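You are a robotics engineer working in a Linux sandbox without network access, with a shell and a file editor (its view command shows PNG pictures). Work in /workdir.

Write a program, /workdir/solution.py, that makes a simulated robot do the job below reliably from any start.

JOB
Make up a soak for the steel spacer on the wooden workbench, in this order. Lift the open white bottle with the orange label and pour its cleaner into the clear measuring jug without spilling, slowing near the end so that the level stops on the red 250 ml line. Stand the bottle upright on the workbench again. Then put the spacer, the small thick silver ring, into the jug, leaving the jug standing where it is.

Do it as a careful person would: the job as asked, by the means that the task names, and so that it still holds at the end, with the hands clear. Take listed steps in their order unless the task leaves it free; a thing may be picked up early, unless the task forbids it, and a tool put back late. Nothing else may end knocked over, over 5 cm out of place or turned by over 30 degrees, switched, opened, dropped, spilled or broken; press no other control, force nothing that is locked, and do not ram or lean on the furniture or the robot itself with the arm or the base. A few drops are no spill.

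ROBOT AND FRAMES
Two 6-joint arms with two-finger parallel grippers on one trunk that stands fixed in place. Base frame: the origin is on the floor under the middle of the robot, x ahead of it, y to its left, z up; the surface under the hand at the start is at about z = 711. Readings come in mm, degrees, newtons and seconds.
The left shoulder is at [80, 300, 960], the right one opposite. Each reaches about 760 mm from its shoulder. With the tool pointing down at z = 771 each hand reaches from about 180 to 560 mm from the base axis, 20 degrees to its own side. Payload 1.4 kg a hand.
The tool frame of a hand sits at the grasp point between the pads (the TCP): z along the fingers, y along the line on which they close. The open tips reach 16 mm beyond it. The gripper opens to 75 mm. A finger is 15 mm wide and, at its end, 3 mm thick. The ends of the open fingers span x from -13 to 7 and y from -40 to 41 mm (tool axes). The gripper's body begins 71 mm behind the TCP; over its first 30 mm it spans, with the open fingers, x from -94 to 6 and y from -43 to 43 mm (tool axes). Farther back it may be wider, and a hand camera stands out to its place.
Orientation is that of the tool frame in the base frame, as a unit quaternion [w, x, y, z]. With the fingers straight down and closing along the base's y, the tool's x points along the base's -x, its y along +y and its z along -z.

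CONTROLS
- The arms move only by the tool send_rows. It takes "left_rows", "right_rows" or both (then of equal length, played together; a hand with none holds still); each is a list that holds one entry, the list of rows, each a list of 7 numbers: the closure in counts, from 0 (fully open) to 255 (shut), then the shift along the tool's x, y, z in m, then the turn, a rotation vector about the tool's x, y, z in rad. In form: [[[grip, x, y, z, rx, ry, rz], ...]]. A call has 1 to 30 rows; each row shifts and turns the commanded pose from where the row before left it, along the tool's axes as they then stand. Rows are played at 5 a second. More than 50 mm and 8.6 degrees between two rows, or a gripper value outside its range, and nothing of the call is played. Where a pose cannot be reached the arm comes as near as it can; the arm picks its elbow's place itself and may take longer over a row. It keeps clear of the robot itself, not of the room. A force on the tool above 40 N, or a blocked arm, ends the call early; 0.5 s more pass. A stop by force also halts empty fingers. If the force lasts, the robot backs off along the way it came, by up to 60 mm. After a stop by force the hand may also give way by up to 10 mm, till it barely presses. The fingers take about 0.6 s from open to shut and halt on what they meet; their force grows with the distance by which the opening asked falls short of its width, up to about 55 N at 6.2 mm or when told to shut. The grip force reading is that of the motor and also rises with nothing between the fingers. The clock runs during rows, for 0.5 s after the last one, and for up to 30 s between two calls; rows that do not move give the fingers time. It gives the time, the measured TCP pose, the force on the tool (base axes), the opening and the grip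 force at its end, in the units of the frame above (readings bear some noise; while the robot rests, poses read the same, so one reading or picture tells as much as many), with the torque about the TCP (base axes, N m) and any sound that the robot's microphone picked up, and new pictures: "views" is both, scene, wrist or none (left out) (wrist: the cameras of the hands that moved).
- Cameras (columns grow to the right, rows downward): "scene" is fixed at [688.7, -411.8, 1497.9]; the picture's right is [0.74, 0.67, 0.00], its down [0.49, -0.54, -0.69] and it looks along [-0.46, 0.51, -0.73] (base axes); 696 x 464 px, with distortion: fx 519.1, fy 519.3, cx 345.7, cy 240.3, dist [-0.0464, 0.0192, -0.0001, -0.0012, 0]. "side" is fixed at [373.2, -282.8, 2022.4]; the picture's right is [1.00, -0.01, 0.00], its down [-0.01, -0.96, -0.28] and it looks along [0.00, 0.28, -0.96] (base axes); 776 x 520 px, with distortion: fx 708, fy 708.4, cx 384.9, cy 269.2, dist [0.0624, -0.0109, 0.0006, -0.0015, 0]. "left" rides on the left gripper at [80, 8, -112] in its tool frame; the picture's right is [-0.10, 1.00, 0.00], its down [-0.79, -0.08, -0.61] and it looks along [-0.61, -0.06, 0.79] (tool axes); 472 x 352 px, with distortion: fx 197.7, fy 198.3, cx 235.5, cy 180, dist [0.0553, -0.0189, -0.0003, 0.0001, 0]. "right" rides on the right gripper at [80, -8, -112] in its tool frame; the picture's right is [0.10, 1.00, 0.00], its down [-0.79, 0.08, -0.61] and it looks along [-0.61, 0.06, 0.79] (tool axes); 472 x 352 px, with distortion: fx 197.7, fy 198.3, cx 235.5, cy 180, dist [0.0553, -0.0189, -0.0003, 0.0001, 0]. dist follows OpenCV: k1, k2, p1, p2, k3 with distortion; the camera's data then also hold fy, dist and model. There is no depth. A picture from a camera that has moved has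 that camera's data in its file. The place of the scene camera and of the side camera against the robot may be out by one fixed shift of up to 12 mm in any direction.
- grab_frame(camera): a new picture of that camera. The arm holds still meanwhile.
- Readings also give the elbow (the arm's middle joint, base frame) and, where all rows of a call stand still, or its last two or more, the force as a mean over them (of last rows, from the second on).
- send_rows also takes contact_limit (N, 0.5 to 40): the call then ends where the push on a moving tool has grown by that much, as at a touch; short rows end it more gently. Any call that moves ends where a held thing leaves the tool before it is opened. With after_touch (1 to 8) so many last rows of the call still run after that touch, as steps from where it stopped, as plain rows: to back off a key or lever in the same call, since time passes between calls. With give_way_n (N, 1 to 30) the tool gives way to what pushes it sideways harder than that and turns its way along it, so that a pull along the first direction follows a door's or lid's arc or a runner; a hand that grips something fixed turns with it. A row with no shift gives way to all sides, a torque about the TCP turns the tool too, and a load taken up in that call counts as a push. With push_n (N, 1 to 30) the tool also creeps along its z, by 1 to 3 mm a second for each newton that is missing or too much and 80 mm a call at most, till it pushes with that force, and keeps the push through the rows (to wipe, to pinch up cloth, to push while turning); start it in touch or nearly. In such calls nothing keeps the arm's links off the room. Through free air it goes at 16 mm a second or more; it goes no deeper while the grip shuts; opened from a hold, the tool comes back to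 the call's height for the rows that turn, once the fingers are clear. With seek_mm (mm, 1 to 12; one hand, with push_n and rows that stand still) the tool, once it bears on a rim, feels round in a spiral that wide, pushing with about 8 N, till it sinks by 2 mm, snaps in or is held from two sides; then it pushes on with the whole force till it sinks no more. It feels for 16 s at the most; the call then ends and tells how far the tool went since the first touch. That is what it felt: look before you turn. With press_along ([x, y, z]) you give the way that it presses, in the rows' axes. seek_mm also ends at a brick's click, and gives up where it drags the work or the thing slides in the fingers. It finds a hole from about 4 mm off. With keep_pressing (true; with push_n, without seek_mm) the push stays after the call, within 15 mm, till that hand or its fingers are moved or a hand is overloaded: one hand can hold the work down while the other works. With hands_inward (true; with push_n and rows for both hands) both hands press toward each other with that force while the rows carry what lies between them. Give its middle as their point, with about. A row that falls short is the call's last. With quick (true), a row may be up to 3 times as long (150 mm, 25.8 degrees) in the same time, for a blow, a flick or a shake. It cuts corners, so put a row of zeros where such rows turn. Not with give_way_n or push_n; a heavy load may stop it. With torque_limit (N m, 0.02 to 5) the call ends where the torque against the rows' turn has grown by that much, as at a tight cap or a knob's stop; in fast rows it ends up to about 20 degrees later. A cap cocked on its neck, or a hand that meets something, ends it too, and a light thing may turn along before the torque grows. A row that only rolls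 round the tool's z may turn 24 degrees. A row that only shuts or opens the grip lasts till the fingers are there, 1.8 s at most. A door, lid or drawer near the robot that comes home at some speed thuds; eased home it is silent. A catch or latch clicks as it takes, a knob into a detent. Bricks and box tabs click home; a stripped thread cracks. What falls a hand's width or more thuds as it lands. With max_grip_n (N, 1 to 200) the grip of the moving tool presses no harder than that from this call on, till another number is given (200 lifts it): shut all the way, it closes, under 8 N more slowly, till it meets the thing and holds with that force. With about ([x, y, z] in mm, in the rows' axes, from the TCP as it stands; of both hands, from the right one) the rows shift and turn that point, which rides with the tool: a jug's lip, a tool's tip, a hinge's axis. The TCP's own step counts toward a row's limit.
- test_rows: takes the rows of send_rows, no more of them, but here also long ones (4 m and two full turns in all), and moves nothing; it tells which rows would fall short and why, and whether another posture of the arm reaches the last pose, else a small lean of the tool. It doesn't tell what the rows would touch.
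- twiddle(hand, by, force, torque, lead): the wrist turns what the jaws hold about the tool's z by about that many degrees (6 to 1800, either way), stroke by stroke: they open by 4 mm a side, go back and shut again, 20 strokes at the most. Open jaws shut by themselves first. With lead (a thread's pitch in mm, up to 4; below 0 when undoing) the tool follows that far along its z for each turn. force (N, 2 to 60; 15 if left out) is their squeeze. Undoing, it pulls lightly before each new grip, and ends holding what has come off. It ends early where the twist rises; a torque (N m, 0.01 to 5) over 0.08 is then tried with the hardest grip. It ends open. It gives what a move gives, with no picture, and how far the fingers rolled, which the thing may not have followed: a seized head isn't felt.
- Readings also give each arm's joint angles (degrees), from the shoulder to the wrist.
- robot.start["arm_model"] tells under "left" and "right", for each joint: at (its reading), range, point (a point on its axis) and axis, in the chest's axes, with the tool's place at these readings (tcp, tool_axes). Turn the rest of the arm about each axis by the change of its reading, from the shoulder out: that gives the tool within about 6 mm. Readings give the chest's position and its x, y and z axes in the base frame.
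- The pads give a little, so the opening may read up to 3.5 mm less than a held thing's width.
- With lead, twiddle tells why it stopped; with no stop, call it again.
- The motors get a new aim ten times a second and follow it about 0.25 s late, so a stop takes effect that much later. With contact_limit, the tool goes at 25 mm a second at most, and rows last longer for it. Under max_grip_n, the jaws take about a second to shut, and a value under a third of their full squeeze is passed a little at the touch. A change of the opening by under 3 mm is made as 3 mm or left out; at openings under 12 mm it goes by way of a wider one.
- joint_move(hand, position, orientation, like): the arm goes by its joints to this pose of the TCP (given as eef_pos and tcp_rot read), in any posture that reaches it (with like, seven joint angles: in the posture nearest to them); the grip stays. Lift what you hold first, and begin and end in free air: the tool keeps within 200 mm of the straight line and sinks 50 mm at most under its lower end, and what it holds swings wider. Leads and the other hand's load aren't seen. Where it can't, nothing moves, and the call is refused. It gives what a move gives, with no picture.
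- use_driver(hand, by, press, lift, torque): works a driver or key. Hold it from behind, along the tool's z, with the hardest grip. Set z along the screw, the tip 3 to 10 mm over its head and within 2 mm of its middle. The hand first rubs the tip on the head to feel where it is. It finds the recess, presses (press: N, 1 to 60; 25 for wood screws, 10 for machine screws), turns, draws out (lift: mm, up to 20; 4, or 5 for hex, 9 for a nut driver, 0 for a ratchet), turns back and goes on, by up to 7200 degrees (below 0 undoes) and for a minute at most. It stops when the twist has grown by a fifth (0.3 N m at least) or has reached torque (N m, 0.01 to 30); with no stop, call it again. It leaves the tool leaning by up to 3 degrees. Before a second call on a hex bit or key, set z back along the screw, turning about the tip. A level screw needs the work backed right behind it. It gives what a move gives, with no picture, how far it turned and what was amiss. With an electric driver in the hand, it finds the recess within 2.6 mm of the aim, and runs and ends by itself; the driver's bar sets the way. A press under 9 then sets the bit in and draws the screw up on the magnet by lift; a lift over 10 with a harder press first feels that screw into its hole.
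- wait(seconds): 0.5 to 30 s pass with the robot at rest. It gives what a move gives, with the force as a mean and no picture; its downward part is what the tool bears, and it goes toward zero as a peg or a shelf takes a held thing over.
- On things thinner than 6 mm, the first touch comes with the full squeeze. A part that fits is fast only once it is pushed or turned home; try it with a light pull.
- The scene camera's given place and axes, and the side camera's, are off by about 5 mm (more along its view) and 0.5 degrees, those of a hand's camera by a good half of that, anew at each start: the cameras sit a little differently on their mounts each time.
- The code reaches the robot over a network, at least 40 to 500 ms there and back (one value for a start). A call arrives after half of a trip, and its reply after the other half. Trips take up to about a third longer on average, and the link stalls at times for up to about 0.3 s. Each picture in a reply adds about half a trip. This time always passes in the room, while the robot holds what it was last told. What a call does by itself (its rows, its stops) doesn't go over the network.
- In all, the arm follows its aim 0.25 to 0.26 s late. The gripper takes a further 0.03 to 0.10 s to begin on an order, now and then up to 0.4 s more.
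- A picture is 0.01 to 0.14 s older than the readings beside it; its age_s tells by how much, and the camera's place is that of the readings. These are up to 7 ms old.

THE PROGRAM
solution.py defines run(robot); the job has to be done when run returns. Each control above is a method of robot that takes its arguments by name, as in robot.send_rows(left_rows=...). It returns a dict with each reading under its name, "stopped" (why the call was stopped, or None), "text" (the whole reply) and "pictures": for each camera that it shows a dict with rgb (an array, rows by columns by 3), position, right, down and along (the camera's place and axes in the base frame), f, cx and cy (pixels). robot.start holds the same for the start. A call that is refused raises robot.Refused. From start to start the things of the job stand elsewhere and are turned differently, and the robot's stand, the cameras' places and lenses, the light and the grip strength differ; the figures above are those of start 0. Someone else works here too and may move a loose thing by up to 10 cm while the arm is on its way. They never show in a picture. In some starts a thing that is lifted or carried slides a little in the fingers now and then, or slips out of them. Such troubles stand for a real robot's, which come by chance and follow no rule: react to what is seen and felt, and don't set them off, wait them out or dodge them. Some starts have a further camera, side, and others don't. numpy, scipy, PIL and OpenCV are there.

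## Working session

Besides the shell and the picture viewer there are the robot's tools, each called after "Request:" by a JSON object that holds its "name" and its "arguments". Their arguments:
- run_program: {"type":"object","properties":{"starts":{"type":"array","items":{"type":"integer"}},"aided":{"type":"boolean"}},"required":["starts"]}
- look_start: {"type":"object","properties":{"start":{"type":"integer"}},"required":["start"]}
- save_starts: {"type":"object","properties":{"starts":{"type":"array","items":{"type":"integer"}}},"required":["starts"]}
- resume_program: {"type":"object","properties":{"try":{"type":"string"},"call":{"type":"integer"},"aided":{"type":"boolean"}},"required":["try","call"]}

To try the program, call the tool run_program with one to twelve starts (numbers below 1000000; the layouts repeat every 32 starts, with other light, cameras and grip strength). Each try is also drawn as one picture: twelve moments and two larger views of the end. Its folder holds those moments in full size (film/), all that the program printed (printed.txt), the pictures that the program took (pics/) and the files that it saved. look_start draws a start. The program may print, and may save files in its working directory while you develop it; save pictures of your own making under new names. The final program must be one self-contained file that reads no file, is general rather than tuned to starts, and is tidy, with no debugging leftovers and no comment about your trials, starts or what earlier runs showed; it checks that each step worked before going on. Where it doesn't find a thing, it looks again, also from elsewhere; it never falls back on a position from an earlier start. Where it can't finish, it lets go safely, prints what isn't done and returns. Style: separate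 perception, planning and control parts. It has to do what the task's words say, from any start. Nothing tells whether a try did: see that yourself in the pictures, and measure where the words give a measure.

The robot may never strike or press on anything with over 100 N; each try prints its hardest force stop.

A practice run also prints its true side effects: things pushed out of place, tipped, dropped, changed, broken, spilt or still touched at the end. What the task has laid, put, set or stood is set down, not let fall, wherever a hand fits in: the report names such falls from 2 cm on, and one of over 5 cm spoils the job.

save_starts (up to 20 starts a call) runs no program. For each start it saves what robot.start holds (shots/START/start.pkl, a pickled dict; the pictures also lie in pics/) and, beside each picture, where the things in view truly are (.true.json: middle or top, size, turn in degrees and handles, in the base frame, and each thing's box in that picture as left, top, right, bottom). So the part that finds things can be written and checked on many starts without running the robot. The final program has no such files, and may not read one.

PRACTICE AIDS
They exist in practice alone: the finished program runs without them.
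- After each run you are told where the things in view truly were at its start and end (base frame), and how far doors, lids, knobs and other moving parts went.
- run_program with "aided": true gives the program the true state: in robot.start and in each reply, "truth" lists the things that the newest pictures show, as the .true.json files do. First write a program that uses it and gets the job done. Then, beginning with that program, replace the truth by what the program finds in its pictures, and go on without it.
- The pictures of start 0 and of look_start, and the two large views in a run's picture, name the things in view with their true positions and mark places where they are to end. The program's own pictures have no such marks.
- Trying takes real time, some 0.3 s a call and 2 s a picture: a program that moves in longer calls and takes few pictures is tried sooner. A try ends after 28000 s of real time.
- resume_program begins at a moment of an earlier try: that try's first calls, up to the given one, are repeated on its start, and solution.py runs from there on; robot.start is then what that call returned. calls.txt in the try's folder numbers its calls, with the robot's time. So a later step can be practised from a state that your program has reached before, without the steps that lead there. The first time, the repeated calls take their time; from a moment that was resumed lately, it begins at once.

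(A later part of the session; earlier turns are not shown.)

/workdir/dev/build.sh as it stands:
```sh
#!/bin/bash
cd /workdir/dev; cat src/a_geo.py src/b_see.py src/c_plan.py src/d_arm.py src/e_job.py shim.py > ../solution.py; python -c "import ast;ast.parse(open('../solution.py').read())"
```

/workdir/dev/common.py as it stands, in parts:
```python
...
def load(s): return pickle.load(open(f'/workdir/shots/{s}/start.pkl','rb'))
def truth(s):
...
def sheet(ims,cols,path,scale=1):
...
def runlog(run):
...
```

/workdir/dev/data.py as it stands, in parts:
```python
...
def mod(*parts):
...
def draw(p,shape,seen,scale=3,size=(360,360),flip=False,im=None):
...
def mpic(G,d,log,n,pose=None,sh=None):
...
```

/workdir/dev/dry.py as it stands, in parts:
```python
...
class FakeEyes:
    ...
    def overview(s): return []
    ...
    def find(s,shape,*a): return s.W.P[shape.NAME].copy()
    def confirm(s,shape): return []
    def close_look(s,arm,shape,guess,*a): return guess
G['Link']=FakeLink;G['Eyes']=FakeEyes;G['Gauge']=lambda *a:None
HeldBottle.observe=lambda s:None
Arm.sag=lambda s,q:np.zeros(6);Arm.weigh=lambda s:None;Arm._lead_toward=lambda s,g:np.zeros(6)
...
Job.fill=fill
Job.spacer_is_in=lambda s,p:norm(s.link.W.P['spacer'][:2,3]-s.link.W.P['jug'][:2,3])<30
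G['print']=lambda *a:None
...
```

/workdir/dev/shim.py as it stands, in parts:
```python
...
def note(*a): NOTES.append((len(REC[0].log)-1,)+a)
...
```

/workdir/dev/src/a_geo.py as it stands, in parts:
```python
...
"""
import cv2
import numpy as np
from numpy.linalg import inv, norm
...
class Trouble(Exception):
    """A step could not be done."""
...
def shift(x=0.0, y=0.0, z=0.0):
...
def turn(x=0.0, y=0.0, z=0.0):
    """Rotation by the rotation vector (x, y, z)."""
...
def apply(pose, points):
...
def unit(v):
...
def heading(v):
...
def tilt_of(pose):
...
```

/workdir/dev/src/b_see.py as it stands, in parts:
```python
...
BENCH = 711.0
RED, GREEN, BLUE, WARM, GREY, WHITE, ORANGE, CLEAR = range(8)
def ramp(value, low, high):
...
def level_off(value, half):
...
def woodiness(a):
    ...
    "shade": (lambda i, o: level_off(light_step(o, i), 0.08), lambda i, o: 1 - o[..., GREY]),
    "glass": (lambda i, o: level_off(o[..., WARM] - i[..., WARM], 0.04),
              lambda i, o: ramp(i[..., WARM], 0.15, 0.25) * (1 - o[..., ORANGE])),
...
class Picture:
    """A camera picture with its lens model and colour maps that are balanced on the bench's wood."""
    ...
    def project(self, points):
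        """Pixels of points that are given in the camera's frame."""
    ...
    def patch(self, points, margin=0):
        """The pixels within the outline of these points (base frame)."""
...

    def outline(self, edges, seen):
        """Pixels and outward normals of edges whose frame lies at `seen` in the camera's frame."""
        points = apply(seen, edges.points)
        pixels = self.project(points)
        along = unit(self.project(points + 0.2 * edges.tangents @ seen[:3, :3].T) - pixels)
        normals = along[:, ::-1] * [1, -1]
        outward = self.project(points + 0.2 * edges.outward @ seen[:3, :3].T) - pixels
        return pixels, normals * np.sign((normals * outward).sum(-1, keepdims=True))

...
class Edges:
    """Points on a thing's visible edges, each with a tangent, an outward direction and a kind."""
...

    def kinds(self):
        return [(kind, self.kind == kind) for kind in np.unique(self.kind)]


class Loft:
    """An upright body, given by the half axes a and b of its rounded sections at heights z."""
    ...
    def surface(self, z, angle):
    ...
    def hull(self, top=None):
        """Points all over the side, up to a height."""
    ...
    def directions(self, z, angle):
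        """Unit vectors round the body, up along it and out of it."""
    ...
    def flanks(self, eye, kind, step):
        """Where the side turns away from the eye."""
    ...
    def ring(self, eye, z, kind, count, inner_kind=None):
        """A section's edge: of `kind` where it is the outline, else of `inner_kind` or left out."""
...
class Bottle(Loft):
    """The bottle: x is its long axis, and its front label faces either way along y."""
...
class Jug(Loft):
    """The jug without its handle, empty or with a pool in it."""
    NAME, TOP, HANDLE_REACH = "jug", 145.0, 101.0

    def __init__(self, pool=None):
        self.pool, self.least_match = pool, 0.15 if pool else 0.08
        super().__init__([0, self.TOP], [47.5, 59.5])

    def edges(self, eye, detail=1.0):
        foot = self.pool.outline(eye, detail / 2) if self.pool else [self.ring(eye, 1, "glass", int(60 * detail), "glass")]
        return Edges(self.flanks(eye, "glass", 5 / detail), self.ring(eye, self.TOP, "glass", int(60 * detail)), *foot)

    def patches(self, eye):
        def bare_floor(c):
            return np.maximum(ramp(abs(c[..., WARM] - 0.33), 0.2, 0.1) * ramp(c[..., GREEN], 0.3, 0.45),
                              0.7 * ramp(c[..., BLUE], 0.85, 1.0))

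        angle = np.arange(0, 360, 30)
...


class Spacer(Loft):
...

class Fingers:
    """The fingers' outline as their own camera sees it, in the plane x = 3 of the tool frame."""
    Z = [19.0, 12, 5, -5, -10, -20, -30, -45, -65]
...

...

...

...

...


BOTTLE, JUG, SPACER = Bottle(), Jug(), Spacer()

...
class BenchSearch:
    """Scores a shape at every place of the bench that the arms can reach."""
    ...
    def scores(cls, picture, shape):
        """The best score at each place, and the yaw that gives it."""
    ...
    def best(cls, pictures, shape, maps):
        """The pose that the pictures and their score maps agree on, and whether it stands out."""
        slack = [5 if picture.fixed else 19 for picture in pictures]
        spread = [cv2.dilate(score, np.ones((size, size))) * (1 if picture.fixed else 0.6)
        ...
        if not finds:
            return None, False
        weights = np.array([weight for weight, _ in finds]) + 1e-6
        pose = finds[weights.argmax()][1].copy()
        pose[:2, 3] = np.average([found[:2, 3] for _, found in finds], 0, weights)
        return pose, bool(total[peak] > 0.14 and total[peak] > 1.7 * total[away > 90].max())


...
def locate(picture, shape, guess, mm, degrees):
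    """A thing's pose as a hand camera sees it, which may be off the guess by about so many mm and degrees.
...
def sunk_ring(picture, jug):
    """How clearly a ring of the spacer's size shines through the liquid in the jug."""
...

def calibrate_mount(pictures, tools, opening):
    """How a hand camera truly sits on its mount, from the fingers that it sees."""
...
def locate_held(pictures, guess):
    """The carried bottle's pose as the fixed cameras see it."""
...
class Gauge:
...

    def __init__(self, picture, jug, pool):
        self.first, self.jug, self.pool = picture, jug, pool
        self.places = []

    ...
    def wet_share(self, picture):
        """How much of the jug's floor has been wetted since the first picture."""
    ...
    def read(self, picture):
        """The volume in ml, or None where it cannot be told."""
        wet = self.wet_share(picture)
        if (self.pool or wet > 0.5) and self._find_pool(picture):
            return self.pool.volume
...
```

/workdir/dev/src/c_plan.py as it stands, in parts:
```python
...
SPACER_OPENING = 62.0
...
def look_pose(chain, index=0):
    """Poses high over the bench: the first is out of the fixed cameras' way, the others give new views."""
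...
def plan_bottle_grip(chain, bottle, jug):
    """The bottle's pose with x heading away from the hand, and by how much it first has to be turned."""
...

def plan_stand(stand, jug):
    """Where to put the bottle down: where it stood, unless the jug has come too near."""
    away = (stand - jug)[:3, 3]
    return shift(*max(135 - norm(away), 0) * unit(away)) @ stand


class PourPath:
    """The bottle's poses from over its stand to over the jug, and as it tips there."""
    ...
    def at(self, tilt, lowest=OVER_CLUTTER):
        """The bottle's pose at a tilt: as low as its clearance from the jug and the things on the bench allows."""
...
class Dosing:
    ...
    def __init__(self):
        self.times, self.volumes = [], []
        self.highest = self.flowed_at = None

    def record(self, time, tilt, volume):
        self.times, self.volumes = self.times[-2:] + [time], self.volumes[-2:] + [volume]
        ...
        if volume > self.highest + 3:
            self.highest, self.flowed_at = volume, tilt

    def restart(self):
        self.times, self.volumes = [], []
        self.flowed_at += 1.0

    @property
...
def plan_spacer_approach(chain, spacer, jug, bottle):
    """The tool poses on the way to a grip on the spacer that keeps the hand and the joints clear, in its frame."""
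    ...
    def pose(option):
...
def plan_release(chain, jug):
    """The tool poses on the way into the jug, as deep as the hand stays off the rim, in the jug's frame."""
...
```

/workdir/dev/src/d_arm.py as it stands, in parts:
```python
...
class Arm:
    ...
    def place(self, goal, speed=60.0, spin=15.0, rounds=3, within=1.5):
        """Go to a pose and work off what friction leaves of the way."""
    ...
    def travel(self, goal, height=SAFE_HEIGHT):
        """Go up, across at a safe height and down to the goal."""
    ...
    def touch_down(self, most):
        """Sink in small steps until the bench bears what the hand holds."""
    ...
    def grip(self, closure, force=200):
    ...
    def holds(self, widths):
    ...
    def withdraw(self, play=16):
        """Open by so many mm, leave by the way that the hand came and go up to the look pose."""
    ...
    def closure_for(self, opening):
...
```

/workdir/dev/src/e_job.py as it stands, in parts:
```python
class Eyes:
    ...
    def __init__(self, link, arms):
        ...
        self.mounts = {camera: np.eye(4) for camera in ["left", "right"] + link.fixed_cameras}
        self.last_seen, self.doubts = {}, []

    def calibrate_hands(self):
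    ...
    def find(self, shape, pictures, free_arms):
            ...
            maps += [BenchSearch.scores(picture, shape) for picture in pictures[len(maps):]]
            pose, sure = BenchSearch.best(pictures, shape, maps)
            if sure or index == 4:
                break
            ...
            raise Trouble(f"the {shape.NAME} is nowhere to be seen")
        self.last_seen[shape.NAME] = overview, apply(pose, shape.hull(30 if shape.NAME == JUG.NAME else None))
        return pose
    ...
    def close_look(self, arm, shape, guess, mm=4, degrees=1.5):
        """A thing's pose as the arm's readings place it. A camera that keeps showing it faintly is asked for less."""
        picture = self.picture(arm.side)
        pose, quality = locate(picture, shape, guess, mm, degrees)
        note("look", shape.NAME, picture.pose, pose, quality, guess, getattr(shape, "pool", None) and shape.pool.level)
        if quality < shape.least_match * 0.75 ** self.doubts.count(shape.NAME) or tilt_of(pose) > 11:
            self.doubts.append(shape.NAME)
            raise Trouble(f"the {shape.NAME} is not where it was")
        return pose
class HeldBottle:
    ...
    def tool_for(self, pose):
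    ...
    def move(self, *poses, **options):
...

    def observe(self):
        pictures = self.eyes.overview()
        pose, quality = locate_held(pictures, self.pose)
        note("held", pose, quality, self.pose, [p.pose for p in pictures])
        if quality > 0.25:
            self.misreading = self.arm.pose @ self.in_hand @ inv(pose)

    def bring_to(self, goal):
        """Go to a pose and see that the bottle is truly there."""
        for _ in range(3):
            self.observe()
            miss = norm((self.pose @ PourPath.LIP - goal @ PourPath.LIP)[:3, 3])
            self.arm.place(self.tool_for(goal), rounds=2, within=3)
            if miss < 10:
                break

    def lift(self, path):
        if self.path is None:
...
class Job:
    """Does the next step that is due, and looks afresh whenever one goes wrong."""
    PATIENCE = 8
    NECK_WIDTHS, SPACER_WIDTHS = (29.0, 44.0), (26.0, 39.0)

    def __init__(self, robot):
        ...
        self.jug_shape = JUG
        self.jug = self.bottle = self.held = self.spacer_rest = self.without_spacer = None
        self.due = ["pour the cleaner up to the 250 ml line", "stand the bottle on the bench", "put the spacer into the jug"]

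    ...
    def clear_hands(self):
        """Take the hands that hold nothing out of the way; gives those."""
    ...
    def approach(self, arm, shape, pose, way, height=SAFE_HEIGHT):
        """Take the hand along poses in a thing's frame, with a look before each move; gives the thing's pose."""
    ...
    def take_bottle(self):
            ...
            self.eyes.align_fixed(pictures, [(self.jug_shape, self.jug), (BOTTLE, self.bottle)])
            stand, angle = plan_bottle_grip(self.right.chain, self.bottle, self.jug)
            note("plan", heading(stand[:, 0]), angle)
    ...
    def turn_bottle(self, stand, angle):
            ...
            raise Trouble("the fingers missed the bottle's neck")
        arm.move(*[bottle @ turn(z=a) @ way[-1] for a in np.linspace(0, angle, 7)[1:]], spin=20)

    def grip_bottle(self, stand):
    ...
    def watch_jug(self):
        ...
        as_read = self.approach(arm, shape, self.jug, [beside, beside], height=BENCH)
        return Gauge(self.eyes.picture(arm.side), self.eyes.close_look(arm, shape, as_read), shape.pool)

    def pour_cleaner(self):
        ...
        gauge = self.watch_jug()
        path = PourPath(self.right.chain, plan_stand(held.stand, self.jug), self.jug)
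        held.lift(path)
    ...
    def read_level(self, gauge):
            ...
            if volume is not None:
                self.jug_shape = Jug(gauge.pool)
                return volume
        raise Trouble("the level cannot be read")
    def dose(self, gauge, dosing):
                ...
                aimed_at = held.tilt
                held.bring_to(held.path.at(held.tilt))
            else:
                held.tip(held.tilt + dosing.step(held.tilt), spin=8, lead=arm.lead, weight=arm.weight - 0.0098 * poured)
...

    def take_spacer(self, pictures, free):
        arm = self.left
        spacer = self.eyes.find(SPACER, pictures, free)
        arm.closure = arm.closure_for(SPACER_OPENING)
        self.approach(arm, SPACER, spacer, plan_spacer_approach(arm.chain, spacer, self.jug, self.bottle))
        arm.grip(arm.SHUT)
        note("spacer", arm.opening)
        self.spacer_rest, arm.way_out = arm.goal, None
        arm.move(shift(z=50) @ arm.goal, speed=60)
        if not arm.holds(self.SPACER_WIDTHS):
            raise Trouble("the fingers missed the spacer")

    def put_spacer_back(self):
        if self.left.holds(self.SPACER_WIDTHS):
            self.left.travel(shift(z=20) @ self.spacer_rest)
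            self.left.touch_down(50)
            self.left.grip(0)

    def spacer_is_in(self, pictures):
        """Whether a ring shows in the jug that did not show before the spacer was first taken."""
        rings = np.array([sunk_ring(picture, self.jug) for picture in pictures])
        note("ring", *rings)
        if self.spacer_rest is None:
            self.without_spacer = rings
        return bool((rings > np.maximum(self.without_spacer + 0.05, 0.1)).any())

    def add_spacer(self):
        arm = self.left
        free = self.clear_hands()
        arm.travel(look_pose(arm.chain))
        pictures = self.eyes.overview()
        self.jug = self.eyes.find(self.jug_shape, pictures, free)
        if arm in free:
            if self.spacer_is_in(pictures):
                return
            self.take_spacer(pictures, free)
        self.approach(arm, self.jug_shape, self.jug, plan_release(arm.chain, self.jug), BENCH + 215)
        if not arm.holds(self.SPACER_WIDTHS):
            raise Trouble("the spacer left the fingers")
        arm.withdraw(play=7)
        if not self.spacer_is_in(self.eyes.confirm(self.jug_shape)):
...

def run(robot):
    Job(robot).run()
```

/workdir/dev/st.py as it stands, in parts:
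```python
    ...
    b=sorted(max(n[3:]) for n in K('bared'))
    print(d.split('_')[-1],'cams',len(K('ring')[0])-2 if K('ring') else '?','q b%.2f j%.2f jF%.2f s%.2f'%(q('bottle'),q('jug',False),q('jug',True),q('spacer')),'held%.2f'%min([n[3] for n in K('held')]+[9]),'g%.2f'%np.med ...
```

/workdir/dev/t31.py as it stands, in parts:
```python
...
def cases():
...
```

View /workdir/v/a.png

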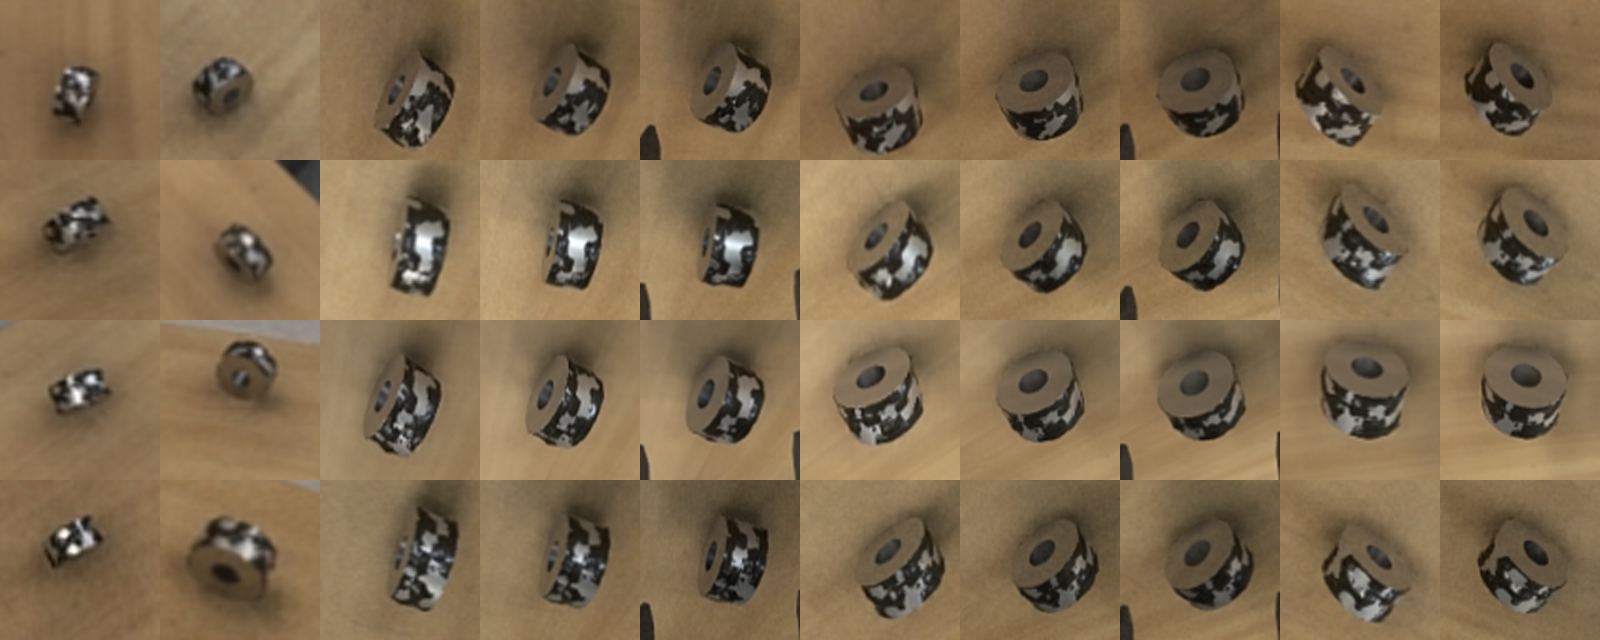

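```bash
cd /workdir/dev; python - <<'E'
def sub(f,a,b):
    s=open('src/'+f).read(); assert s.count(a)==1,(f,a,s.count(a)); open('src/'+f,'w').write(s.replace(a,b))
sub('b_see.py','''    "glass": (lambda''','''    "tread": (lambda i, o: level_off(o[..., WARM] - i[..., WARM], 0.1),
              lambda i, o: ramp(i[..., WARM], 0.45, 0.3) * woodiness(o)),
    "glass": (lambda''')
sub('b_see.py','''    def kinds(self):
''','''    def moved(self, pose):
        turned = (vectors @ pose[:3, :3].T for vectors in (self.tangents, self.outward))
        return Edges((apply(pose, self.points), *turned, self.kind))

    def kinds(self):
''')
sub('b_see.py','''class Fingers:
''','''class RolledSpacer(Spacer):
    """The spacer on its rim, with its bore along x. Its faces then mirror the wood: the tread and the bore show."""
    ROUND = False
    ROLLED = shift(z=17) @ turn(y=90) @ shift(z=-Spacer.TOP / 2)

    def tread(self, eye, step):
        """The eye in the ring's own frame, and the angles at which the tread faces it."""
        eye = apply(inv(self.ROLLED), eye)
        return eye, heading(eye) + np.arange(-80, 81, step)

    def edges(self, eye, detail=1.0):
        eye, angle = self.tread(eye, 8 / detail)
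        rims = [(self.surface(z, angle), self.directions(z, angle)[0], [0, 0, out], "tread")
                for z, out in ((0, -1), (self.TOP, 1))]
        bore = self.BORE.ring(eye, self.TOP * (eye[2] > 0), "tread", int(16 * detail), "tread")
        return Edges(*rims, bore, self.flanks(eye, "tread", 4 / detail)).moved(self.ROLLED)

    def patches(self, eye):
        core = Loft([11, 30], [7, 7]).surface(np.array([[17], [24], [30]]), np.arange(0, 360, 45)).reshape(-1, 3)
        return [(self.surface(0, np.arange(0, 360, 30)) * 2.5, lambda c: ramp(woodiness(c).mean(1), 0.3, 0.9)),
                (core, lambda c: ramp(ramp(c[..., WARM], 0.4, 0.25).mean(1), 0.1, 0.45))]


class Fingers:
''')
sub('b_see.py','BOTTLE, JUG, SPACER = Bottle(), Jug(), Spacer()','BOTTLE, JUG, SPACER, ROLLED_SPACER = Bottle(), Jug(), Spacer(), RolledSpacer()')
E
cat > t32.py <<'E'
from t31 import *
import time
R=ROLLED_SPACER;ims=[]
def show(pics,shape):
    maps=[BenchSearch.scores(p,shape) for p in pics];pose,sure=BenchSearch.best(pics,shape,maps)
    return pose,sure,'%s %s %s'%(None if pose is None else np.r_[pose[:2,3],heading(pose[:,0])].astype(int),sure,['%.2f'%m[0].max() for m in maps])
for run,t,F,H in cases():
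    t0=time.time();pose,sure,txt=show(F,R);t1=time.time()
    print(run,t['centre'],t['yaw'],'rolled',txt,'%.1fs'%(t1-t0),'| scene only',show(F[1:],R)[2],'| flat',show(F,SPACER)[2])
    for p in F: ims.append(draw(p,R,inv(p.pose)@pose,3,(160,160)))
    for k,p in enumerate(H[4:12]):
        g,q=locate(p,R,pose if k%3==0 else g,*((12,3) if k%3==0 else (4,1.5)));print('   q%.2f'%q,(g[:3,3]-[*t['centre'][:2],711]).astype(int),'%.0f'%heading(g[:,0]),end='')
        ims.append(draw(p,R,inv(p.pose)@g,1.5,(160,160)))
    print()
sheet(ims,10,'/workdir/v/a.png')
d,log,notes=runlog('019_start30');F=[mpic(G,d,log,n) for n in(276,277)];print('start30 528,167',show(F,R)[2],show(F[1:],R)[2])
E
python t32.py
```

```text
020_start0 [378.0, 281.0, 728.0] -113.0 rolled [374 268 163] True ['0.50', '0.45'] 1.4s | scene only [373 266 -24] False ['0.45'] | flat [542  47   0] True ['0.27', '0.42']
   q0.40 [ 9 -8 -5] 160   q0.37 [ 7 -7 -5] 159   q0.37 [ 6 -9 -3] 159   q0.35 [ 11 -10   0] 164   q0.38 [11 -8 -4] 163   q0.37 [10 -7 -2] 161   q0.33 [ 3 -7  7] 158   q0.29 [ 0 -4  5] 159
020_start48 [370.0, 261.0, 728.0] 93.0 rolled [368 270  -8] False ['0.40', '0.43'] 1.1s | scene only [ 376 -162  153] False ['0.43'] | flat [ 601 -161    0] False ['0.29', '0.47']
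   q0.22 [ 4 -4  2] -11   q0.23 [ 3 -2 -1] -11   q0.31 [ 2 -3 -2] -10   q0.33 [ 5 -2 -1] -12   q0.35 [ 3 -3 -2] -13   q0.31 [ 3 -4 -2] -13   q0.35 [ 2  3 -6] -5   q0.32 [ 4  3 -5] -2
020_start55 [364.0, 259.0, 728.0] 73.0 rolled [346 259 177] False ['0.50', '0.40'] 1.4s | scene only [334 260 177] False ['0.40'] | flat [ 394 -273    0] False ['0.24', '0.30']
   q0.24 [ 1 -1  0] 172   q0.28 [ 2  0 -2] 171   q0.30 [ 3 -1 -3] 169   q0.27 [0 1 0] 177   q0.25 [ 0  1 -1] 177   q0.25 [ 0  1 -2] 175   q0.27 [-4  3  0] 173   q0.20 [-3  2 -1] 172
020_start59 [371.0, 270.0, 728.0] 86.0 rolled [365 267  -4] False ['0.45', '0.36'] 1.3s | scene only [373 265  -2] False ['0.36'] | flat [ 439 -245    0] False ['0.22', '0.28']
   q0.30 [ 8  2 -1] -2   q0.34 [ 5 -1 -1] -5   q0.31 [ 5 -4 -3] -4   q0.37 [ 9  1 -2] -3   q0.39 [11 -1 -4] -2   q0.38 [10 -3 -4] -3   q0.29 [2 2 3] -5   q0.30 [1 1 1] -5
start30 528,167 [527 168 110] False ['0.41', '0.35'] [527 165 -65] False ['0.35']
```

```bash
cd /workdir/dev; python - <<'E'
def sub(f,a,b):
    s=open('src/'+f).read(); assert s.count(a)==1,(f,a,s.count(a)); open('src/'+f,'w').write(s.replace(a,b))
sub('b_see.py','''    def outline(self, edges, seen):
''','''    def news(self, earlier, points):
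        """A copy that shows bare wood wherever nothing has changed since an earlier picture, except round the points."""
        change = cv2.blur(abs(self.maps - earlier.maps)[..., [GREEN, WARM]].sum(-1), (3, 3))
        kept = (cv2.dilate(change, np.ones((13, 13))) > 0.25) | self.patch(points, margin=6)
        picture = copy(self)
        picture.maps = np.where(kept[..., None], self.maps, np.r_[self.WOOD, 0.5, 0, 0, 0, 1].astype(np.float32))
        return picture

    def outline(self, edges, seen):
''')
sub('a_geo.py','''import cv2
''','''from copy import copy

import cv2
''')
sub('b_see.py','''        """The pose that the pictures and their score maps agree on, and whether it stands out."""
''','''        """The pose that the pictures and their score maps agree on, its score and whether it stands out."""
''')
sub('b_see.py','''            return None, False
''','''            return None, 0.0, False
''')
sub('b_see.py','''        return pose, bool(total''','''        return pose, total[peak], bool(total''')
E
cat > t33.py <<'E'
from t31 import *
R=ROLLED_SPACER
def show(pics,shape):
    maps=[BenchSearch.scores(p,shape) for p in pics];pose,sc,sure=BenchSearch.best(pics,shape,maps)
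    return '%s %.2f %s'%(None if pose is None else np.r_[pose[:2,3]].astype(int),sc,'S' if sure else '?')
def test(run,ref,old,F):
    N=[p.news(r,apply(old,SPACER.hull())) for p,r in zip(F,ref)]
    print(run,'| flat',show(N,SPACER),'rolled',show(N,R),'| scene: flat',show(N[1:],SPACER),'rolled',show(N[1:],R),'| side: flat',show(N[:1],SPACER),'rolled',show(N[:1],R),flush=True)
def finds(run):
    d,log,notes=runlog(run);o=[]
    for n in notes:
        if n[1]=='find' and n[2]=='spacer':
            k=max(m[0] for m in notes if m[1]=='find' and m[2]=='jug' and m[0]<=n[0])
            k=max(i for i in range(k+1) if log[i][0]=='grab_frame' and log[i][1]['camera']=='scene')
            o.append((n[3],[mpic(G,d,log,i) for i in(k-1,k)]))
    return o
for run,t,F,H in cases():
    old,ref=finds(run)[0];test(run+str(t['centre']),ref,old,F)
for run in('019_start30','012_start1','018_start23','019_start21','019_start31'):
    o=finds(run)
    for pose,F in o[1:3]: test(run+str(pose[:2,3]),o[0][1],o[0][0],F)
for run in('019_start27','019_start28','019_start35','018_start15'):
    o=finds(run);d,log,notes=runlog(run);k=len(log)-1
    test(run+' same',o[0][1],o[0][0],o[0][1]);test(run+' injug',o[0][1],o[0][0],[mpic(G,d,log,i) for i in(k-1,k)])
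E
python t33.py
```

```text
020_start0[378.0, 281.0, 728.0] | flat [369 279] 0.12 ? rolled [374 268] 0.46 S | scene: flat [365 281] 0.07 ? rolled [373 266] 0.21 ? | side: flat [371 278] 0.05 ? rolled [374 269] 0.25 S
020_start48[370.0, 261.0, 728.0] | flat None 0.00 ? rolled [368 270] 0.30 S | scene: flat None 0.00 ? rolled [378 271] 0.14 ? | side: flat None 0.00 ? rolled [358 269] 0.16 S
020_start55[364.0, 259.0, 728.0] | flat None 0.00 ? rolled [346 259] 0.33 S | scene: flat None 0.00 ? rolled [305 270] 0.27 S | side: flat None 0.00 ? rolled [360 258] 0.25 S
020_start59[371.0, 270.0, 728.0] | flat None 0.00 ? rolled [365 267] 0.33 S | scene: flat None 0.00 ? rolled [373 265] 0.13 ? | side: flat None 0.00 ? rolled [360 268] 0.20 S
019_start30[ 422.1 -109.1] | flat None 0.00 ? rolled [527 168] 0.29 S | scene: flat None 0.00 ? rolled [527 165] 0.12 ? | side: flat None 0.00 ? rolled [526 171] 0.17 S
019_start30[642.4  35.7] | flat None 0.00 ? rolled [527 167] 0.27 S | scene: flat None 0.00 ? rolled [527 164] 0.11 ? | side: flat None 0.00 ? rolled [526 170] 0.16 S
012_start1[550.7 213.8] | flat [550 212] 1.24 S rolled [550 209] 0.28 S | scene: flat [548 208] 0.50 S rolled [553 205] 0.15 S | side: flat [551 216] 0.74 S rolled [543 215] 0.13 ?
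012_start1[561.5 174.7] | flat [561 173] 1.20 S rolled [560 170] 0.26 S | scene: flat [559 169] 0.53 S rolled [564 167] 0.13 ? | side: flat [562 177] 0.67 S rolled [555 175] 0.13 ?
018_start23[390.2 175. ] | flat [388 173] 1.16 S rolled [382 166] 0.31 S | scene: flat [383 162] 0.51 S rolled [380 159] 0.18 S | side: flat [392 181] 0.73 S rolled [385 178] 0.14 S
019_start21[515.7 201.9] | flat [514 201] 1.33 S rolled [518 200] 0.39 S | scene: flat [514 198] 0.61 S rolled [517 202] 0.16 S | side: flat [515 203] 0.72 S rolled [521 198] 0.23 S
019_start21[531.  205.6] | flat [530 204] 1.31 S rolled [527 206] 0.32 S | scene: flat [529 202] 0.59 S rolled [532 205] 0.16 S | side: flat [530 207] 0.71 S rolled [522 206] 0.15 S
019_start31[513.5 285.9] | flat [513 286] 1.13 S rolled [507 287] 0.27 S | scene: flat [511 292] 0.32 S rolled [506 299] 0.12 ? | side: flat [514 281] 0.81 S rolled [507 277] 0.15 S
019_start27 same | flat [386 225] 1.16 S rolled [386 217] 0.37 S | scene: flat [390 228] 0.48 S rolled [392 219] 0.19 S | side: flat [383 223] 0.68 S rolled [380 216] 0.18 S
019_start27 injug | flat None 0.00 ? rolled [436  -2] 0.18 S | scene: flat None 0.00 ? rolled [432   0] 0.13 ? | side: flat None 0.00 ? rolled [493  13] 0.05 ?
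019_start28 same | flat [517 258] 0.85 S rolled [517 258] 0.30 S | scene: flat [515 262] 0.40 S rolled [515 262] 0.14 S | side: flat [520 255] 0.45 S rolled [519 255] 0.16 S
019_start28 injug | flat None 0.00 ? rolled [443  74] 0.07 ? | scene: flat None 0.00 ? rolled None 0.00 ? | side: flat None 0.00 ? rolled [443  74] 0.05 ?
019_start35 same | flat [511 123] 0.83 S rolled [511 124] 0.33 S | scene: flat [507 118] 0.47 S rolled [507 121] 0.18 S | side: flat [517 129] 0.36 S rolled [517 131] 0.15 S
019_start35 injug | flat None 0.00 ? rolled [463 -57] 0.11 ? | scene: flat None 0.00 ? rolled [463 -58] 0.06 ? | side: flat None 0.00 ? rolled [518 -92] 0.05 ?
018_start15 same | flat [478 248] 0.96 S rolled [481 248] 0.32 S | scene: flat [483 243] 0.53 S rolled [487 244] 0.17 S | side: flat [474 253] 0.43 S rolled [474 253] 0.15 S
018_start15 injug | flat None 0.00 ? rolled [502   3] 0.22 S | scene: flat None 0.00 ? rolled [507   8] 0.15 S | side: flat None 0.00 ? rolled [481 -13] 0.07 ?
```

```bash
cd /workdir/dev; cat > t34.py <<'E'
from t31 import *
R=ROLLED_SPACER
d,log,notes=runlog('019_start30')
for n in notes:
    if n[1]=='look' and n[2]=='spacer' and n[0]>300:
        p=mpic(G,d,log,n[0],n[3]);print(n[0],n[6][:2,3],'flat %.2f'%n[5],'rolled',['%.2f'%locate(p,R,n[6]@turn(z=a),12,3)[1] for a in(0,45,90,135)])
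# the hand looks with the spacer taken out of the fixed pictures
ref=[mpic(G,d,log,i) for i in(276,277)];N=[p.news(p,np.array([[0,0,0.]])+SPACER.hull()) for p in ref]
H=[mpic(G,d,log,i) for i in range(278,298) if log[i][0]=='grab_frame']
for shape in(SPACER,R):
    maps=[BenchSearch.scores(p,shape) for p in N+H]
    for k in(4,6,8,10):
        pose,sc,sure=BenchSearch.best((N+H)[:k],shape,maps[:k]);print(type(shape).__name__,k,None if pose is None else pose[:2,3],'%.2f'%sc,sure)
E
python t34.py
```

```text
301 [ 422.1 -109.1] flat 0.14 rolled ['0.27', '0.07', '0.05', '0.06']
328 [642.4  35.7] flat 0.20 rolled ['0.17', '0.15', '0.17', '0.17']
355 [641.8  38.6] flat 0.16 rolled ['0.17', '0.20', '0.19', '0.16']
382 [641.7  37.8] flat 0.19 rolled ['0.16', '0.18', '0.19', '0.16']
388 [665.8  29.9] flat 0.14 rolled ['0.17', '0.11', '0.16', '0.14']
415 [ 421.8 -108. ] flat 0.10 rolled ['0.27', '0.06', '0.05', '0.08']
442 [641.9  37.9] flat 0.19 rolled ['0.16', '0.17', '0.18', '0.14']
448 [652.2  47.2] flat 0.17 rolled ['0.16', '0.17', '0.19', '0.13']
454 [654.7  49. ] flat 0.24 rolled ['0.10', '0.07', '0.08', '0.15']
Spacer 4 [ 380.5 -122.8] 0.06 False
Spacer 6 [ 382.7 -114.8] 0.08 False
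Spacer 8 [ 388.  -115.7] 0.14 False
Spacer 10 [ 388.  -115.7] 0.14 False
RolledSpacer 4 [511.2 197.9] 0.09 False
RolledSpacer 6 [511.8 187.8] 0.24 False
RolledSpacer 8 [526.3 187. ] 0.36 False
RolledSpacer 10 [522.9 185.6] 0.39 False
```

```bash
cd /workdir/dev; cat > t35.py <<'E'
from data import *;G=mod('a_geo','b_see','c_plan');globals().update(G)
o=[]
for s in range(32):
    T=truth(s);b=T['bath cleaner bottle'];w=T['wooden workbench'];o.append((b['centre'][0]-(w['top'][0]-w['size'][1]/2),s,w['size']))
print(sorted(o)[:8])
ims=[]
for _,s,_ in sorted(o)[:3]:
    T=truth(s);st=load(s);p=Picture(st['pictures']['side'],True);b=T['bath cleaner bottle'];w=T['wooden workbench'];im=p.rgb.copy()
    e=w['top'][0]-w['size'][1]/2
    for y in range(-500,200,20):
        c=p.project(apply(inv(p.pose),np.array([e,y,711.])));cv2.circle(im,tuple(map(int,c)),1,(0,255,0),-1)
    c=p.project(apply(inv(p.pose),np.array([*b['centre'][:2],711.])))
    ims.append(cv2.resize(cv2.getRectSubPix(im,(170,170),tuple(map(float,c))),None,fx=3,fy=3,interpolation=cv2.INTER_CUBIC))
sheet(ims,3,'/workdir/v/a.png')
for d in sorted(glob.glob('/workdir/runs/01[789]_*')):
    log,notes=pickle.load(open(d+'/log.pkl','rb'));B=[n[3] for n in notes if n[1]=='find' and n[2]=='bottle'];Pl=[n[3] for n in notes if n[1]=='plan']
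    if len(B)>2: print(d.split('_')[-1],'%.0f'%Pl[0],(B[1]-B[0])[:2,3].round(),(B[-1]-B[-2])[:2,3].round(),end=' | ')
E
python t35.py
```

```text
[(19.0, 12, [1405.0, 700.0]), (23.0, 17, [1405.0, 700.0]), (27.0, 9, [1405.0, 700.0]), (29.0, 15, [1405.0, 700.0]), (32.0, 24, [1405.0, 700.0]), (35.0, 1, [1405.0, 700.0]), (37.0, 22, [1405.0, 700.0]), (40.0, 30, [1405.0, 700.0])]
start11 19 [3. 2.] [12.  3.] | start12 -29 [-1. -1.] [10.  3.] | start13 -37 [ 1. -2.] [13.  2.] | start14 74 [-11.   5.] [11. -2.] | start8 -79 [ 1. -6.] [13.  2.] | start9 -17 [ 1. -6.] [8. 1.] | start15 -60 [15. -7.] [ 7. -5.] | start16 -51 [ 1. -7.] [8. 2.] | start17 -8 [ 0. -2.] [12.  1.] | start18 78 [-5.  0.] [10.  0.] | start19 -84 [ 1. -2.] [10. -0.] | start20 49 [-2.  4.] [ 7. -0.] | start21 -53 [ 5. -5.] [ 9. -1.] | start22 82 [-2.  2.] [9. 3.] | start23 61 [-2. -2.] [ 3. -1.] | start24 79 [-1. 13.] [11.  7.] | start19 -84 [ 2. -2.] [12.  1.] | start21 -53 [12. -7.] [ 8. -0.] | start27 -87 [-8.  6.] [5. 2.] | start29 -67 [-6. -2.] [8. 0.] | start30 36 [-1. -2.] [15.  3.] | start31 -88 [ 18. -15.] [17.  1.] | start33 -60 [-2. -5.] [6. 1.] | start34 89 [-0.  2.] [13.  0.] | start35 -54 [16. -9.] [ 8. -2.] | 
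```

View /workdir/v/a.png

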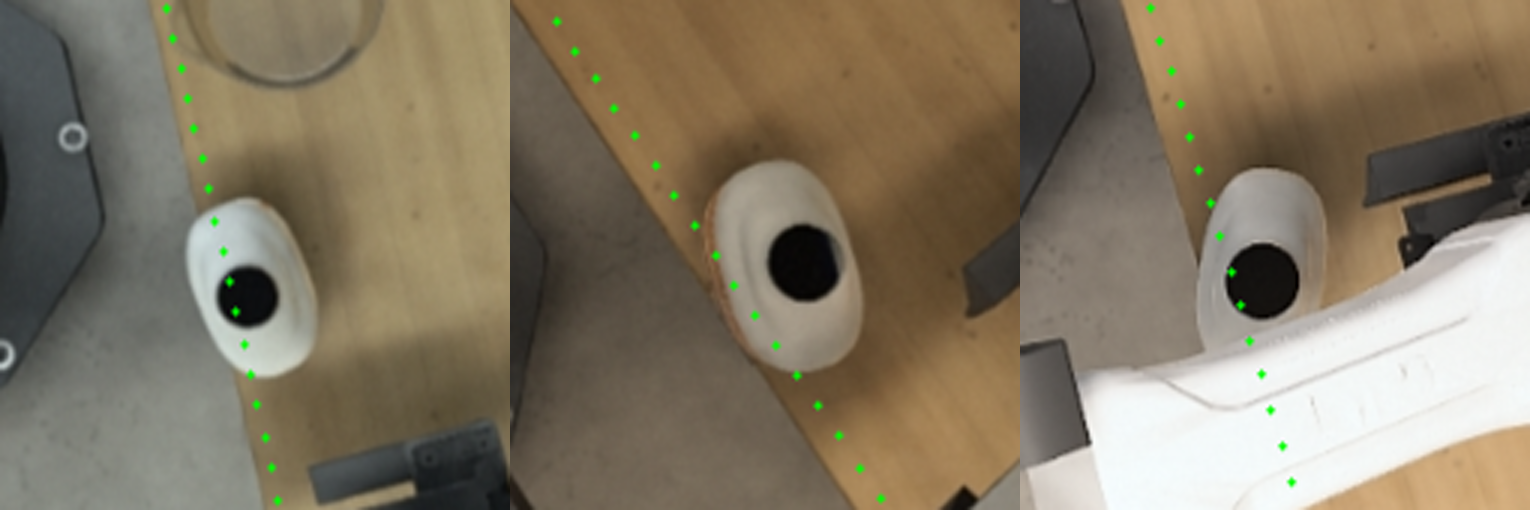

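```bash
cd /workdir/dev; python - <<'E'
def sub(f,a,b):
    s=open('src/'+f).read(); assert s.count(a)==1,(f,a,s.count(a)); open('src/'+f,'w').write(s.replace(a,b))
# --- perception
sub('b_see.py','''    """The jug without its handle, empty or with a pool in it."""''','''    """The jug without its handle: empty, with a puddle of so many ml or with a pool in it."""''')
sub('b_see.py','''    def __init__(self, pool=None):
        self.pool, self.least_match = pool, 0.15 if pool else 0.08
''','''    def __init__(self, pool=None, puddle=0.0):
        self.pool, self.puddle, self.least_match = pool, puddle, 0.15 if pool else 0.08
''')
sub('b_see.py','''            return np.maximum(ramp(abs(c[..., WARM] - 0.33), 0.2, 0.1) * ramp(c[..., GREEN], 0.3, 0.45),
                              0.7 * ramp(c[..., BLUE], 0.85, 1.0))
''','''            return np.max([ramp(abs(c[..., WARM] - 0.33), 0.2, 0.1) * ramp(c[..., GREEN], 0.3, 0.45),
                           0.7 * ramp(c[..., BLUE], 0.85, 1.0), ramp(c[..., WARM], 0.3, 0.2) * (self.puddle > 2)], 0)
''')
sub('b_see.py','''    def __init__(self, picture, jug, pool):
        self.first, self.jug, self.pool = picture, jug, pool
''','''    def __init__(self, picture, jug, shape):
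        self.first, self.jug, self.pool, self.first_puddle = picture, jug, shape.pool, shape.puddle
''')
sub('b_see.py','''        wet = self.wet_share(picture)
        if (self.pool''','''        wet = self.wet_share(picture) + self.first_puddle / self.FULL_PUDDLE
        if (self.pool''')
sub('b_see.py','''        return pose, total[peak], bool(total[peak] > 0.14 and total[peak] > 1.7 * total[away > 90].max())
''','''        least = 0.07 * sum(picture.fixed for picture in pictures)
        return pose, total[peak], bool(total[peak] > max(least, 1.7 * total[away > 90].max()))
''')
sub('b_see.py','''    ROLLED = shift(z=17) @ turn(y=90) @ shift(z=-Spacer.TOP / 2)

    def tread(self, eye, step):
        """The eye in the ring's own frame, and the angles at which the tread faces it."""
        eye = apply(inv(self.ROLLED), eye)
        return eye, heading(eye) + np.arange(-80, 81, step)

    def edges(self, eye, detail=1.0):
        eye, angle = self.tread(eye, 8 / detail)
''','''    ROLLED = shift(z=17) @ turn(y=90) @ shift(z=-Spacer.TOP / 2)
    least_match = 0.15

    def edges(self, eye, detail=1.0):
        eye = apply(inv(self.ROLLED), eye)
        angle = heading(eye) + np.arange(-80, 81, 8 / detail)
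''')
sub('b_see.py','''def calibrate_mount(''','''class SpacerTrail:
    """Follows the spacer by what has changed since the fixed cameras' pictures in which it was found."""

    def __init__(self, pictures, jug, spacer):
        self.first, self.points = pictures, apply(spacer, SPACER.hull())
        self.rings = [sunk_ring(picture, jug) for picture in pictures]

    def news(self, pictures):
        return [picture.news(first, self.points) for picture, first in zip(pictures, self.first)]

    def in_jug(self, pictures, jug):
        note("ring", *[sunk_ring(picture, jug) for picture in pictures])
        return any(sunk_ring(picture, jug) > max(ring + 0.05, 0.1) for picture, ring in zip(pictures, self.rings))

    def on_bench(self, pictures, jug):
        """The shape in which it shows on the bench, if it does."""
        news = self.news(pictures)
        finds = {shape: BenchSearch.best(news, shape, [BenchSearch.scores(picture, shape) for picture in news])
                 for shape in (SPACER, ROLLED_SPACER)}
        shape = max(finds, key=lambda shape: finds[shape][1])
        pose, _, sure = finds[shape]
        return shape if sure and norm((pose - jug)[:2, 3]) > 68 else None


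def calibrate_mount(''')
# --- planning
sub('c_plan.py','''        self.highest = self.flowed_at = None
''','''        self.highest = self.flowed_at = None
        self.leap = 1.0
''')
sub('c_plan.py','''            self.highest, self.flowed_at = volume, tilt

    def restart(self):
        self.times, self.volumes = [], []
        self.flowed_at += 1.0
''','''            self.highest, self.flowed_at, self.leap = volume, tilt, 1.0

    def restart(self):
        """Begin a new go; after each that stays dry, the next may tip much farther."""
        self.times, self.volumes, self.highest = [], [], None
        self.flowed_at, self.leap = self.flowed_at + self.leap, 2 * self.leap
''')
sub('c_plan.py','''def plan_stand(stand, jug):
    """Where to put the bottle down: where it stood, unless the jug has come too near."""
    away = (stand - jug)[:3, 3]
    return shift(*max(135 - norm(away), 0) * unit(away)) @ stand
''','''def plan_neck_turn(bottle, grip, angle):
    """The tool poses that turn the bottle and ease it a little away from the bench's front edge."""
    return [shift(8 * share) @ bottle @ turn(z=angle * share) @ grip for share in np.linspace(0, 1, 7)[1:]]


def plan_stand(stand, home, jug):
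    """How to put the bottle down: where it first stood, unless the jug has come too near."""
    away = home - jug[:3, 3]
    return shift(*home - stand[:3, 3] + max(135 - norm(away), 0) * unit(away)) @ stand
''')
# --- control
sub('e_job.py','''        self.last_seen, self.doubts = {}, []
''','''        self.last_seen, self.trust = {}, {}
''')
sub('e_job.py','''            pose, sure = BenchSearch.best(pictures, shape, maps)
''','''            pose, _, sure = BenchSearch.best(pictures, shape, maps)
''')
sub('e_job.py','''        self.last_seen[shape.NAME] = overview''','''        self.trust[shape.NAME] = self.trust.get(shape.NAME, 1.0) if sure else 1.0
        self.last_seen[shape.NAME] = overview''')
sub('e_job.py','''        """A thing's pose as the arm's readings place it. A camera that keeps showing it faintly is asked for less."""
''','''        """A thing's pose as the arm's readings place it. If it is surely found again, a fainter match will do then."""
''')
sub('e_job.py','''        if quality < shape.least_match * 0.75 ** self.doubts.count(shape.NAME) or tilt_of(pose) > 11:
            self.doubts.append(shape.NAME)
''','''        if quality * self.trust[shape.NAME] < shape.least_match or tilt_of(pose) > 11:
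            self.trust[shape.NAME] *= 1.3
''')
sub('e_job.py','''    def observe(self):
        pictures = self.eyes.overview()
        pose, quality = locate_held(pictures, self.pose)
        note("held", pose, quality, self.pose, [p.pose for p in pictures])
        if quality > 0.25:
            self.misreading = self.arm.pose @ self.in_hand @ inv(pose)

    def bring_to(self, goal):
        """Go to a pose and see that the bottle is truly there."""
        for _ in range(3):
            self.observe()
            miss = norm((self.pose @ PourPath.LIP - goal @ PourPath.LIP)[:3, 3])
            self.arm.place(self.tool_for(goal), rounds=2, within=3)
            if miss < 10:
                break
''','''    def observe(self):
        pictures = self.eyes.overview()
        pose, quality = locate_held(pictures, self.pose)
        note("held", pose, quality, self.pose, [p.pose for p in pictures])
        return pose if quality > 0.25 else self.pose

    def bring_to(self, goal, within=0.0, **pace):
        """See where the bottle truly is and bring it to a pose, unless its lip is within so many mm of there."""
        for _ in range(3):
            pose = self.observe()
            miss = norm((pose @ PourPath.LIP - goal @ PourPath.LIP)[:3, 3])
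            if miss > within:
                self.misreading = self.arm.pose @ self.in_hand @ inv(pose)
                self.arm.place(self.tool_for(goal), rounds=2, within=3, **pace)
            if miss < max(within, 10):
                break
''')
sub('e_job.py','''                held.bring_to(held.path.at(held.tilt))
''','''                held.bring_to(held.path.at(held.tilt), within=14, speed=25, spin=5)
''')
sub('e_job.py','''    PATIENCE = 8
    NECK_WIDTHS, SPACER_WIDTHS = (29.0, 44.0), (26.0, 39.0)
''','''    PATIENCE = 12
    NECK_WIDTHS, SPACER_WIDTHS = (29.0, 44.0), (15.0, 39.0)
''')
sub('e_job.py','''        self.jug = self.bottle = self.held = self.spacer_rest = self.without_spacer = None
''','''        self.jug = self.bottle = self.bottle_home = self.held = self.spacer_rest = self.trail = None
''')
sub('e_job.py','''        for _ in range(3):
            free, pictures = self.clear_hands(), self.eyes.overview()
''','''        for _ in range(4):
            free, pictures = self.clear_hands(), self.eyes.overview()
''')
sub('e_job.py','''            stand, angle = plan_bottle_grip(''','''            if self.bottle_home is None or norm(self.bottle[:3, 3] - self.bottle_home) > 40:
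                self.bottle_home = self.bottle[:3, 3]
            stand, angle = plan_bottle_grip(''')
sub('e_job.py','''        arm.move(*[bottle @ turn(z=a) @ way[-1] for a in np.linspace(0, angle, 7)[1:]], spin=20)
''','''        arm.move(*plan_neck_turn(bottle, way[-1], angle), spin=20)
''')
sub('e_job.py','''self.eyes.close_look(arm, shape, as_read), shape.pool)''','''self.eyes.close_look(arm, shape, as_read), shape)''')
sub('e_job.py','''plan_stand(held.stand, self.jug)''','''plan_stand(held.stand, self.bottle_home, self.jug)''')
sub('e_job.py','''                self.jug_shape = Jug(gauge.pool)
''','''                self.jug_shape = Jug(gauge.pool, volume)
''')
s=open('src/e_job.py').read()
a=s.index('    def take_spacer(');b=s.index('def run(robot)')
s=s[:a]+'''    def take_spacer(self, pictures, free):
        arm, shape = self.left, SPACER
        if self.trail:
            shape, pictures = self.trail.on_bench(pictures, self.jug) or SPACER, self.trail.news(pictures)
        spacer = self.eyes.find(shape, pictures, free)
        arm.closure = arm.closure_for(SPACER_OPENING)
        self.approach(arm, shape, spacer, plan_spacer_approach(arm.chain, spacer, self.jug, self.bottle))
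        self.trail = self.trail or SpacerTrail(pictures, self.jug, spacer)
        arm.grip(arm.SHUT)
        note("spacer", arm.opening)
        self.spacer_rest, arm.way_out = arm.goal, None
        arm.move(shift(z=50) @ arm.goal, speed=60)
        if not arm.holds(self.SPACER_WIDTHS):
            raise Trouble("the fingers missed the spacer")

    def put_spacer_back(self):
        if self.left.holds(self.SPACER_WIDTHS):
            self.left.travel(shift(z=20) @ self.spacer_rest)
            self.left.touch_down(50)
            self.left.grip(0)

    def add_spacer(self):
        arm = self.left
        free = self.clear_hands()
        arm.travel(look_pose(arm.chain))
        pictures = self.eyes.overview()
        self.jug = self.eyes.find(self.jug_shape, pictures, free)
        if arm in free:
            if self.trail and self.trail.in_jug(pictures, self.jug):
                return
            self.take_spacer(pictures, free)
        self.approach(arm, self.jug_shape, self.jug, plan_release(arm.chain, self.jug), BENCH + 215)
        if not arm.holds(self.SPACER_WIDTHS):
            raise Trouble("the spacer left the fingers")
        arm.withdraw(play=7)
        pictures = self.eyes.confirm(self.jug_shape)
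        if not self.trail.in_jug(pictures, self.jug) and self.trail.on_bench(pictures, self.jug):
            raise Trouble("the spacer missed the jug")


'''+s[b:]
open('src/e_job.py','w').write(s)
s=open('st.py').read().replace("len(K('ring')[0])-2 if K('ring') else '?'","len([k for k in log[0][2] if 0])+(2 if glob.glob(d+'/pics/000_side.png') else 1)");open('st.py','w').write(s)
s=open('dry.py').read().replace("HeldBottle.observe=lambda s:None","HeldBottle.observe=lambda s:s.pose").replace("Job.spacer_is_in=","class ST:\n    def __init__(s,*a): pass\n    def in_jug(s,*a): return True\nG['SpacerTrail']=ST\n_=");open('dry.py','w').write(s)
E
./build.sh; OMP_NUM_THREADS=1 python dry.py 17 22; cat > t36.py <<'E'
from data import *;G=mod('a_geo','b_see','c_plan');globals().update(G)
d,log,notes=runlog('019_start34');k=[i for i in range(228,242) if log[i][0]=='grab_frame'][:2];F=[mpic(G,d,log,i) for i in k]
for sh in(JUG,Jug(None,17)):
    print(BenchSearch.best(F,sh,[BenchSearch.scores(p,sh) for p in F]))
E
python t36.py; grep -n "272" ../runs/019_start30/calls.txt | head -3
```

```text
(array([[  1. ,  -0. ,   0. , 485.8],
       [  0. ,   1. ,   0. ,  26.7],
       [  0. ,   0. ,   1. , 711. ],
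       [  0. ,   0. ,   0. ,   1. ]]), np.float64(0.09387510754603859), False)
(array([[  1. ,   0. ,   0. , 496. ],
       [ -0. ,   1. ,   0. ,  36.6],
       [  0. ,   0. ,   1. , 711. ],
       [  0. ,   0. ,   0. ,   1. ]]), np.float64(0.46078657466038475), True)
272:272 270.3 s send_rows
274:274 272.8 s send_rows
```

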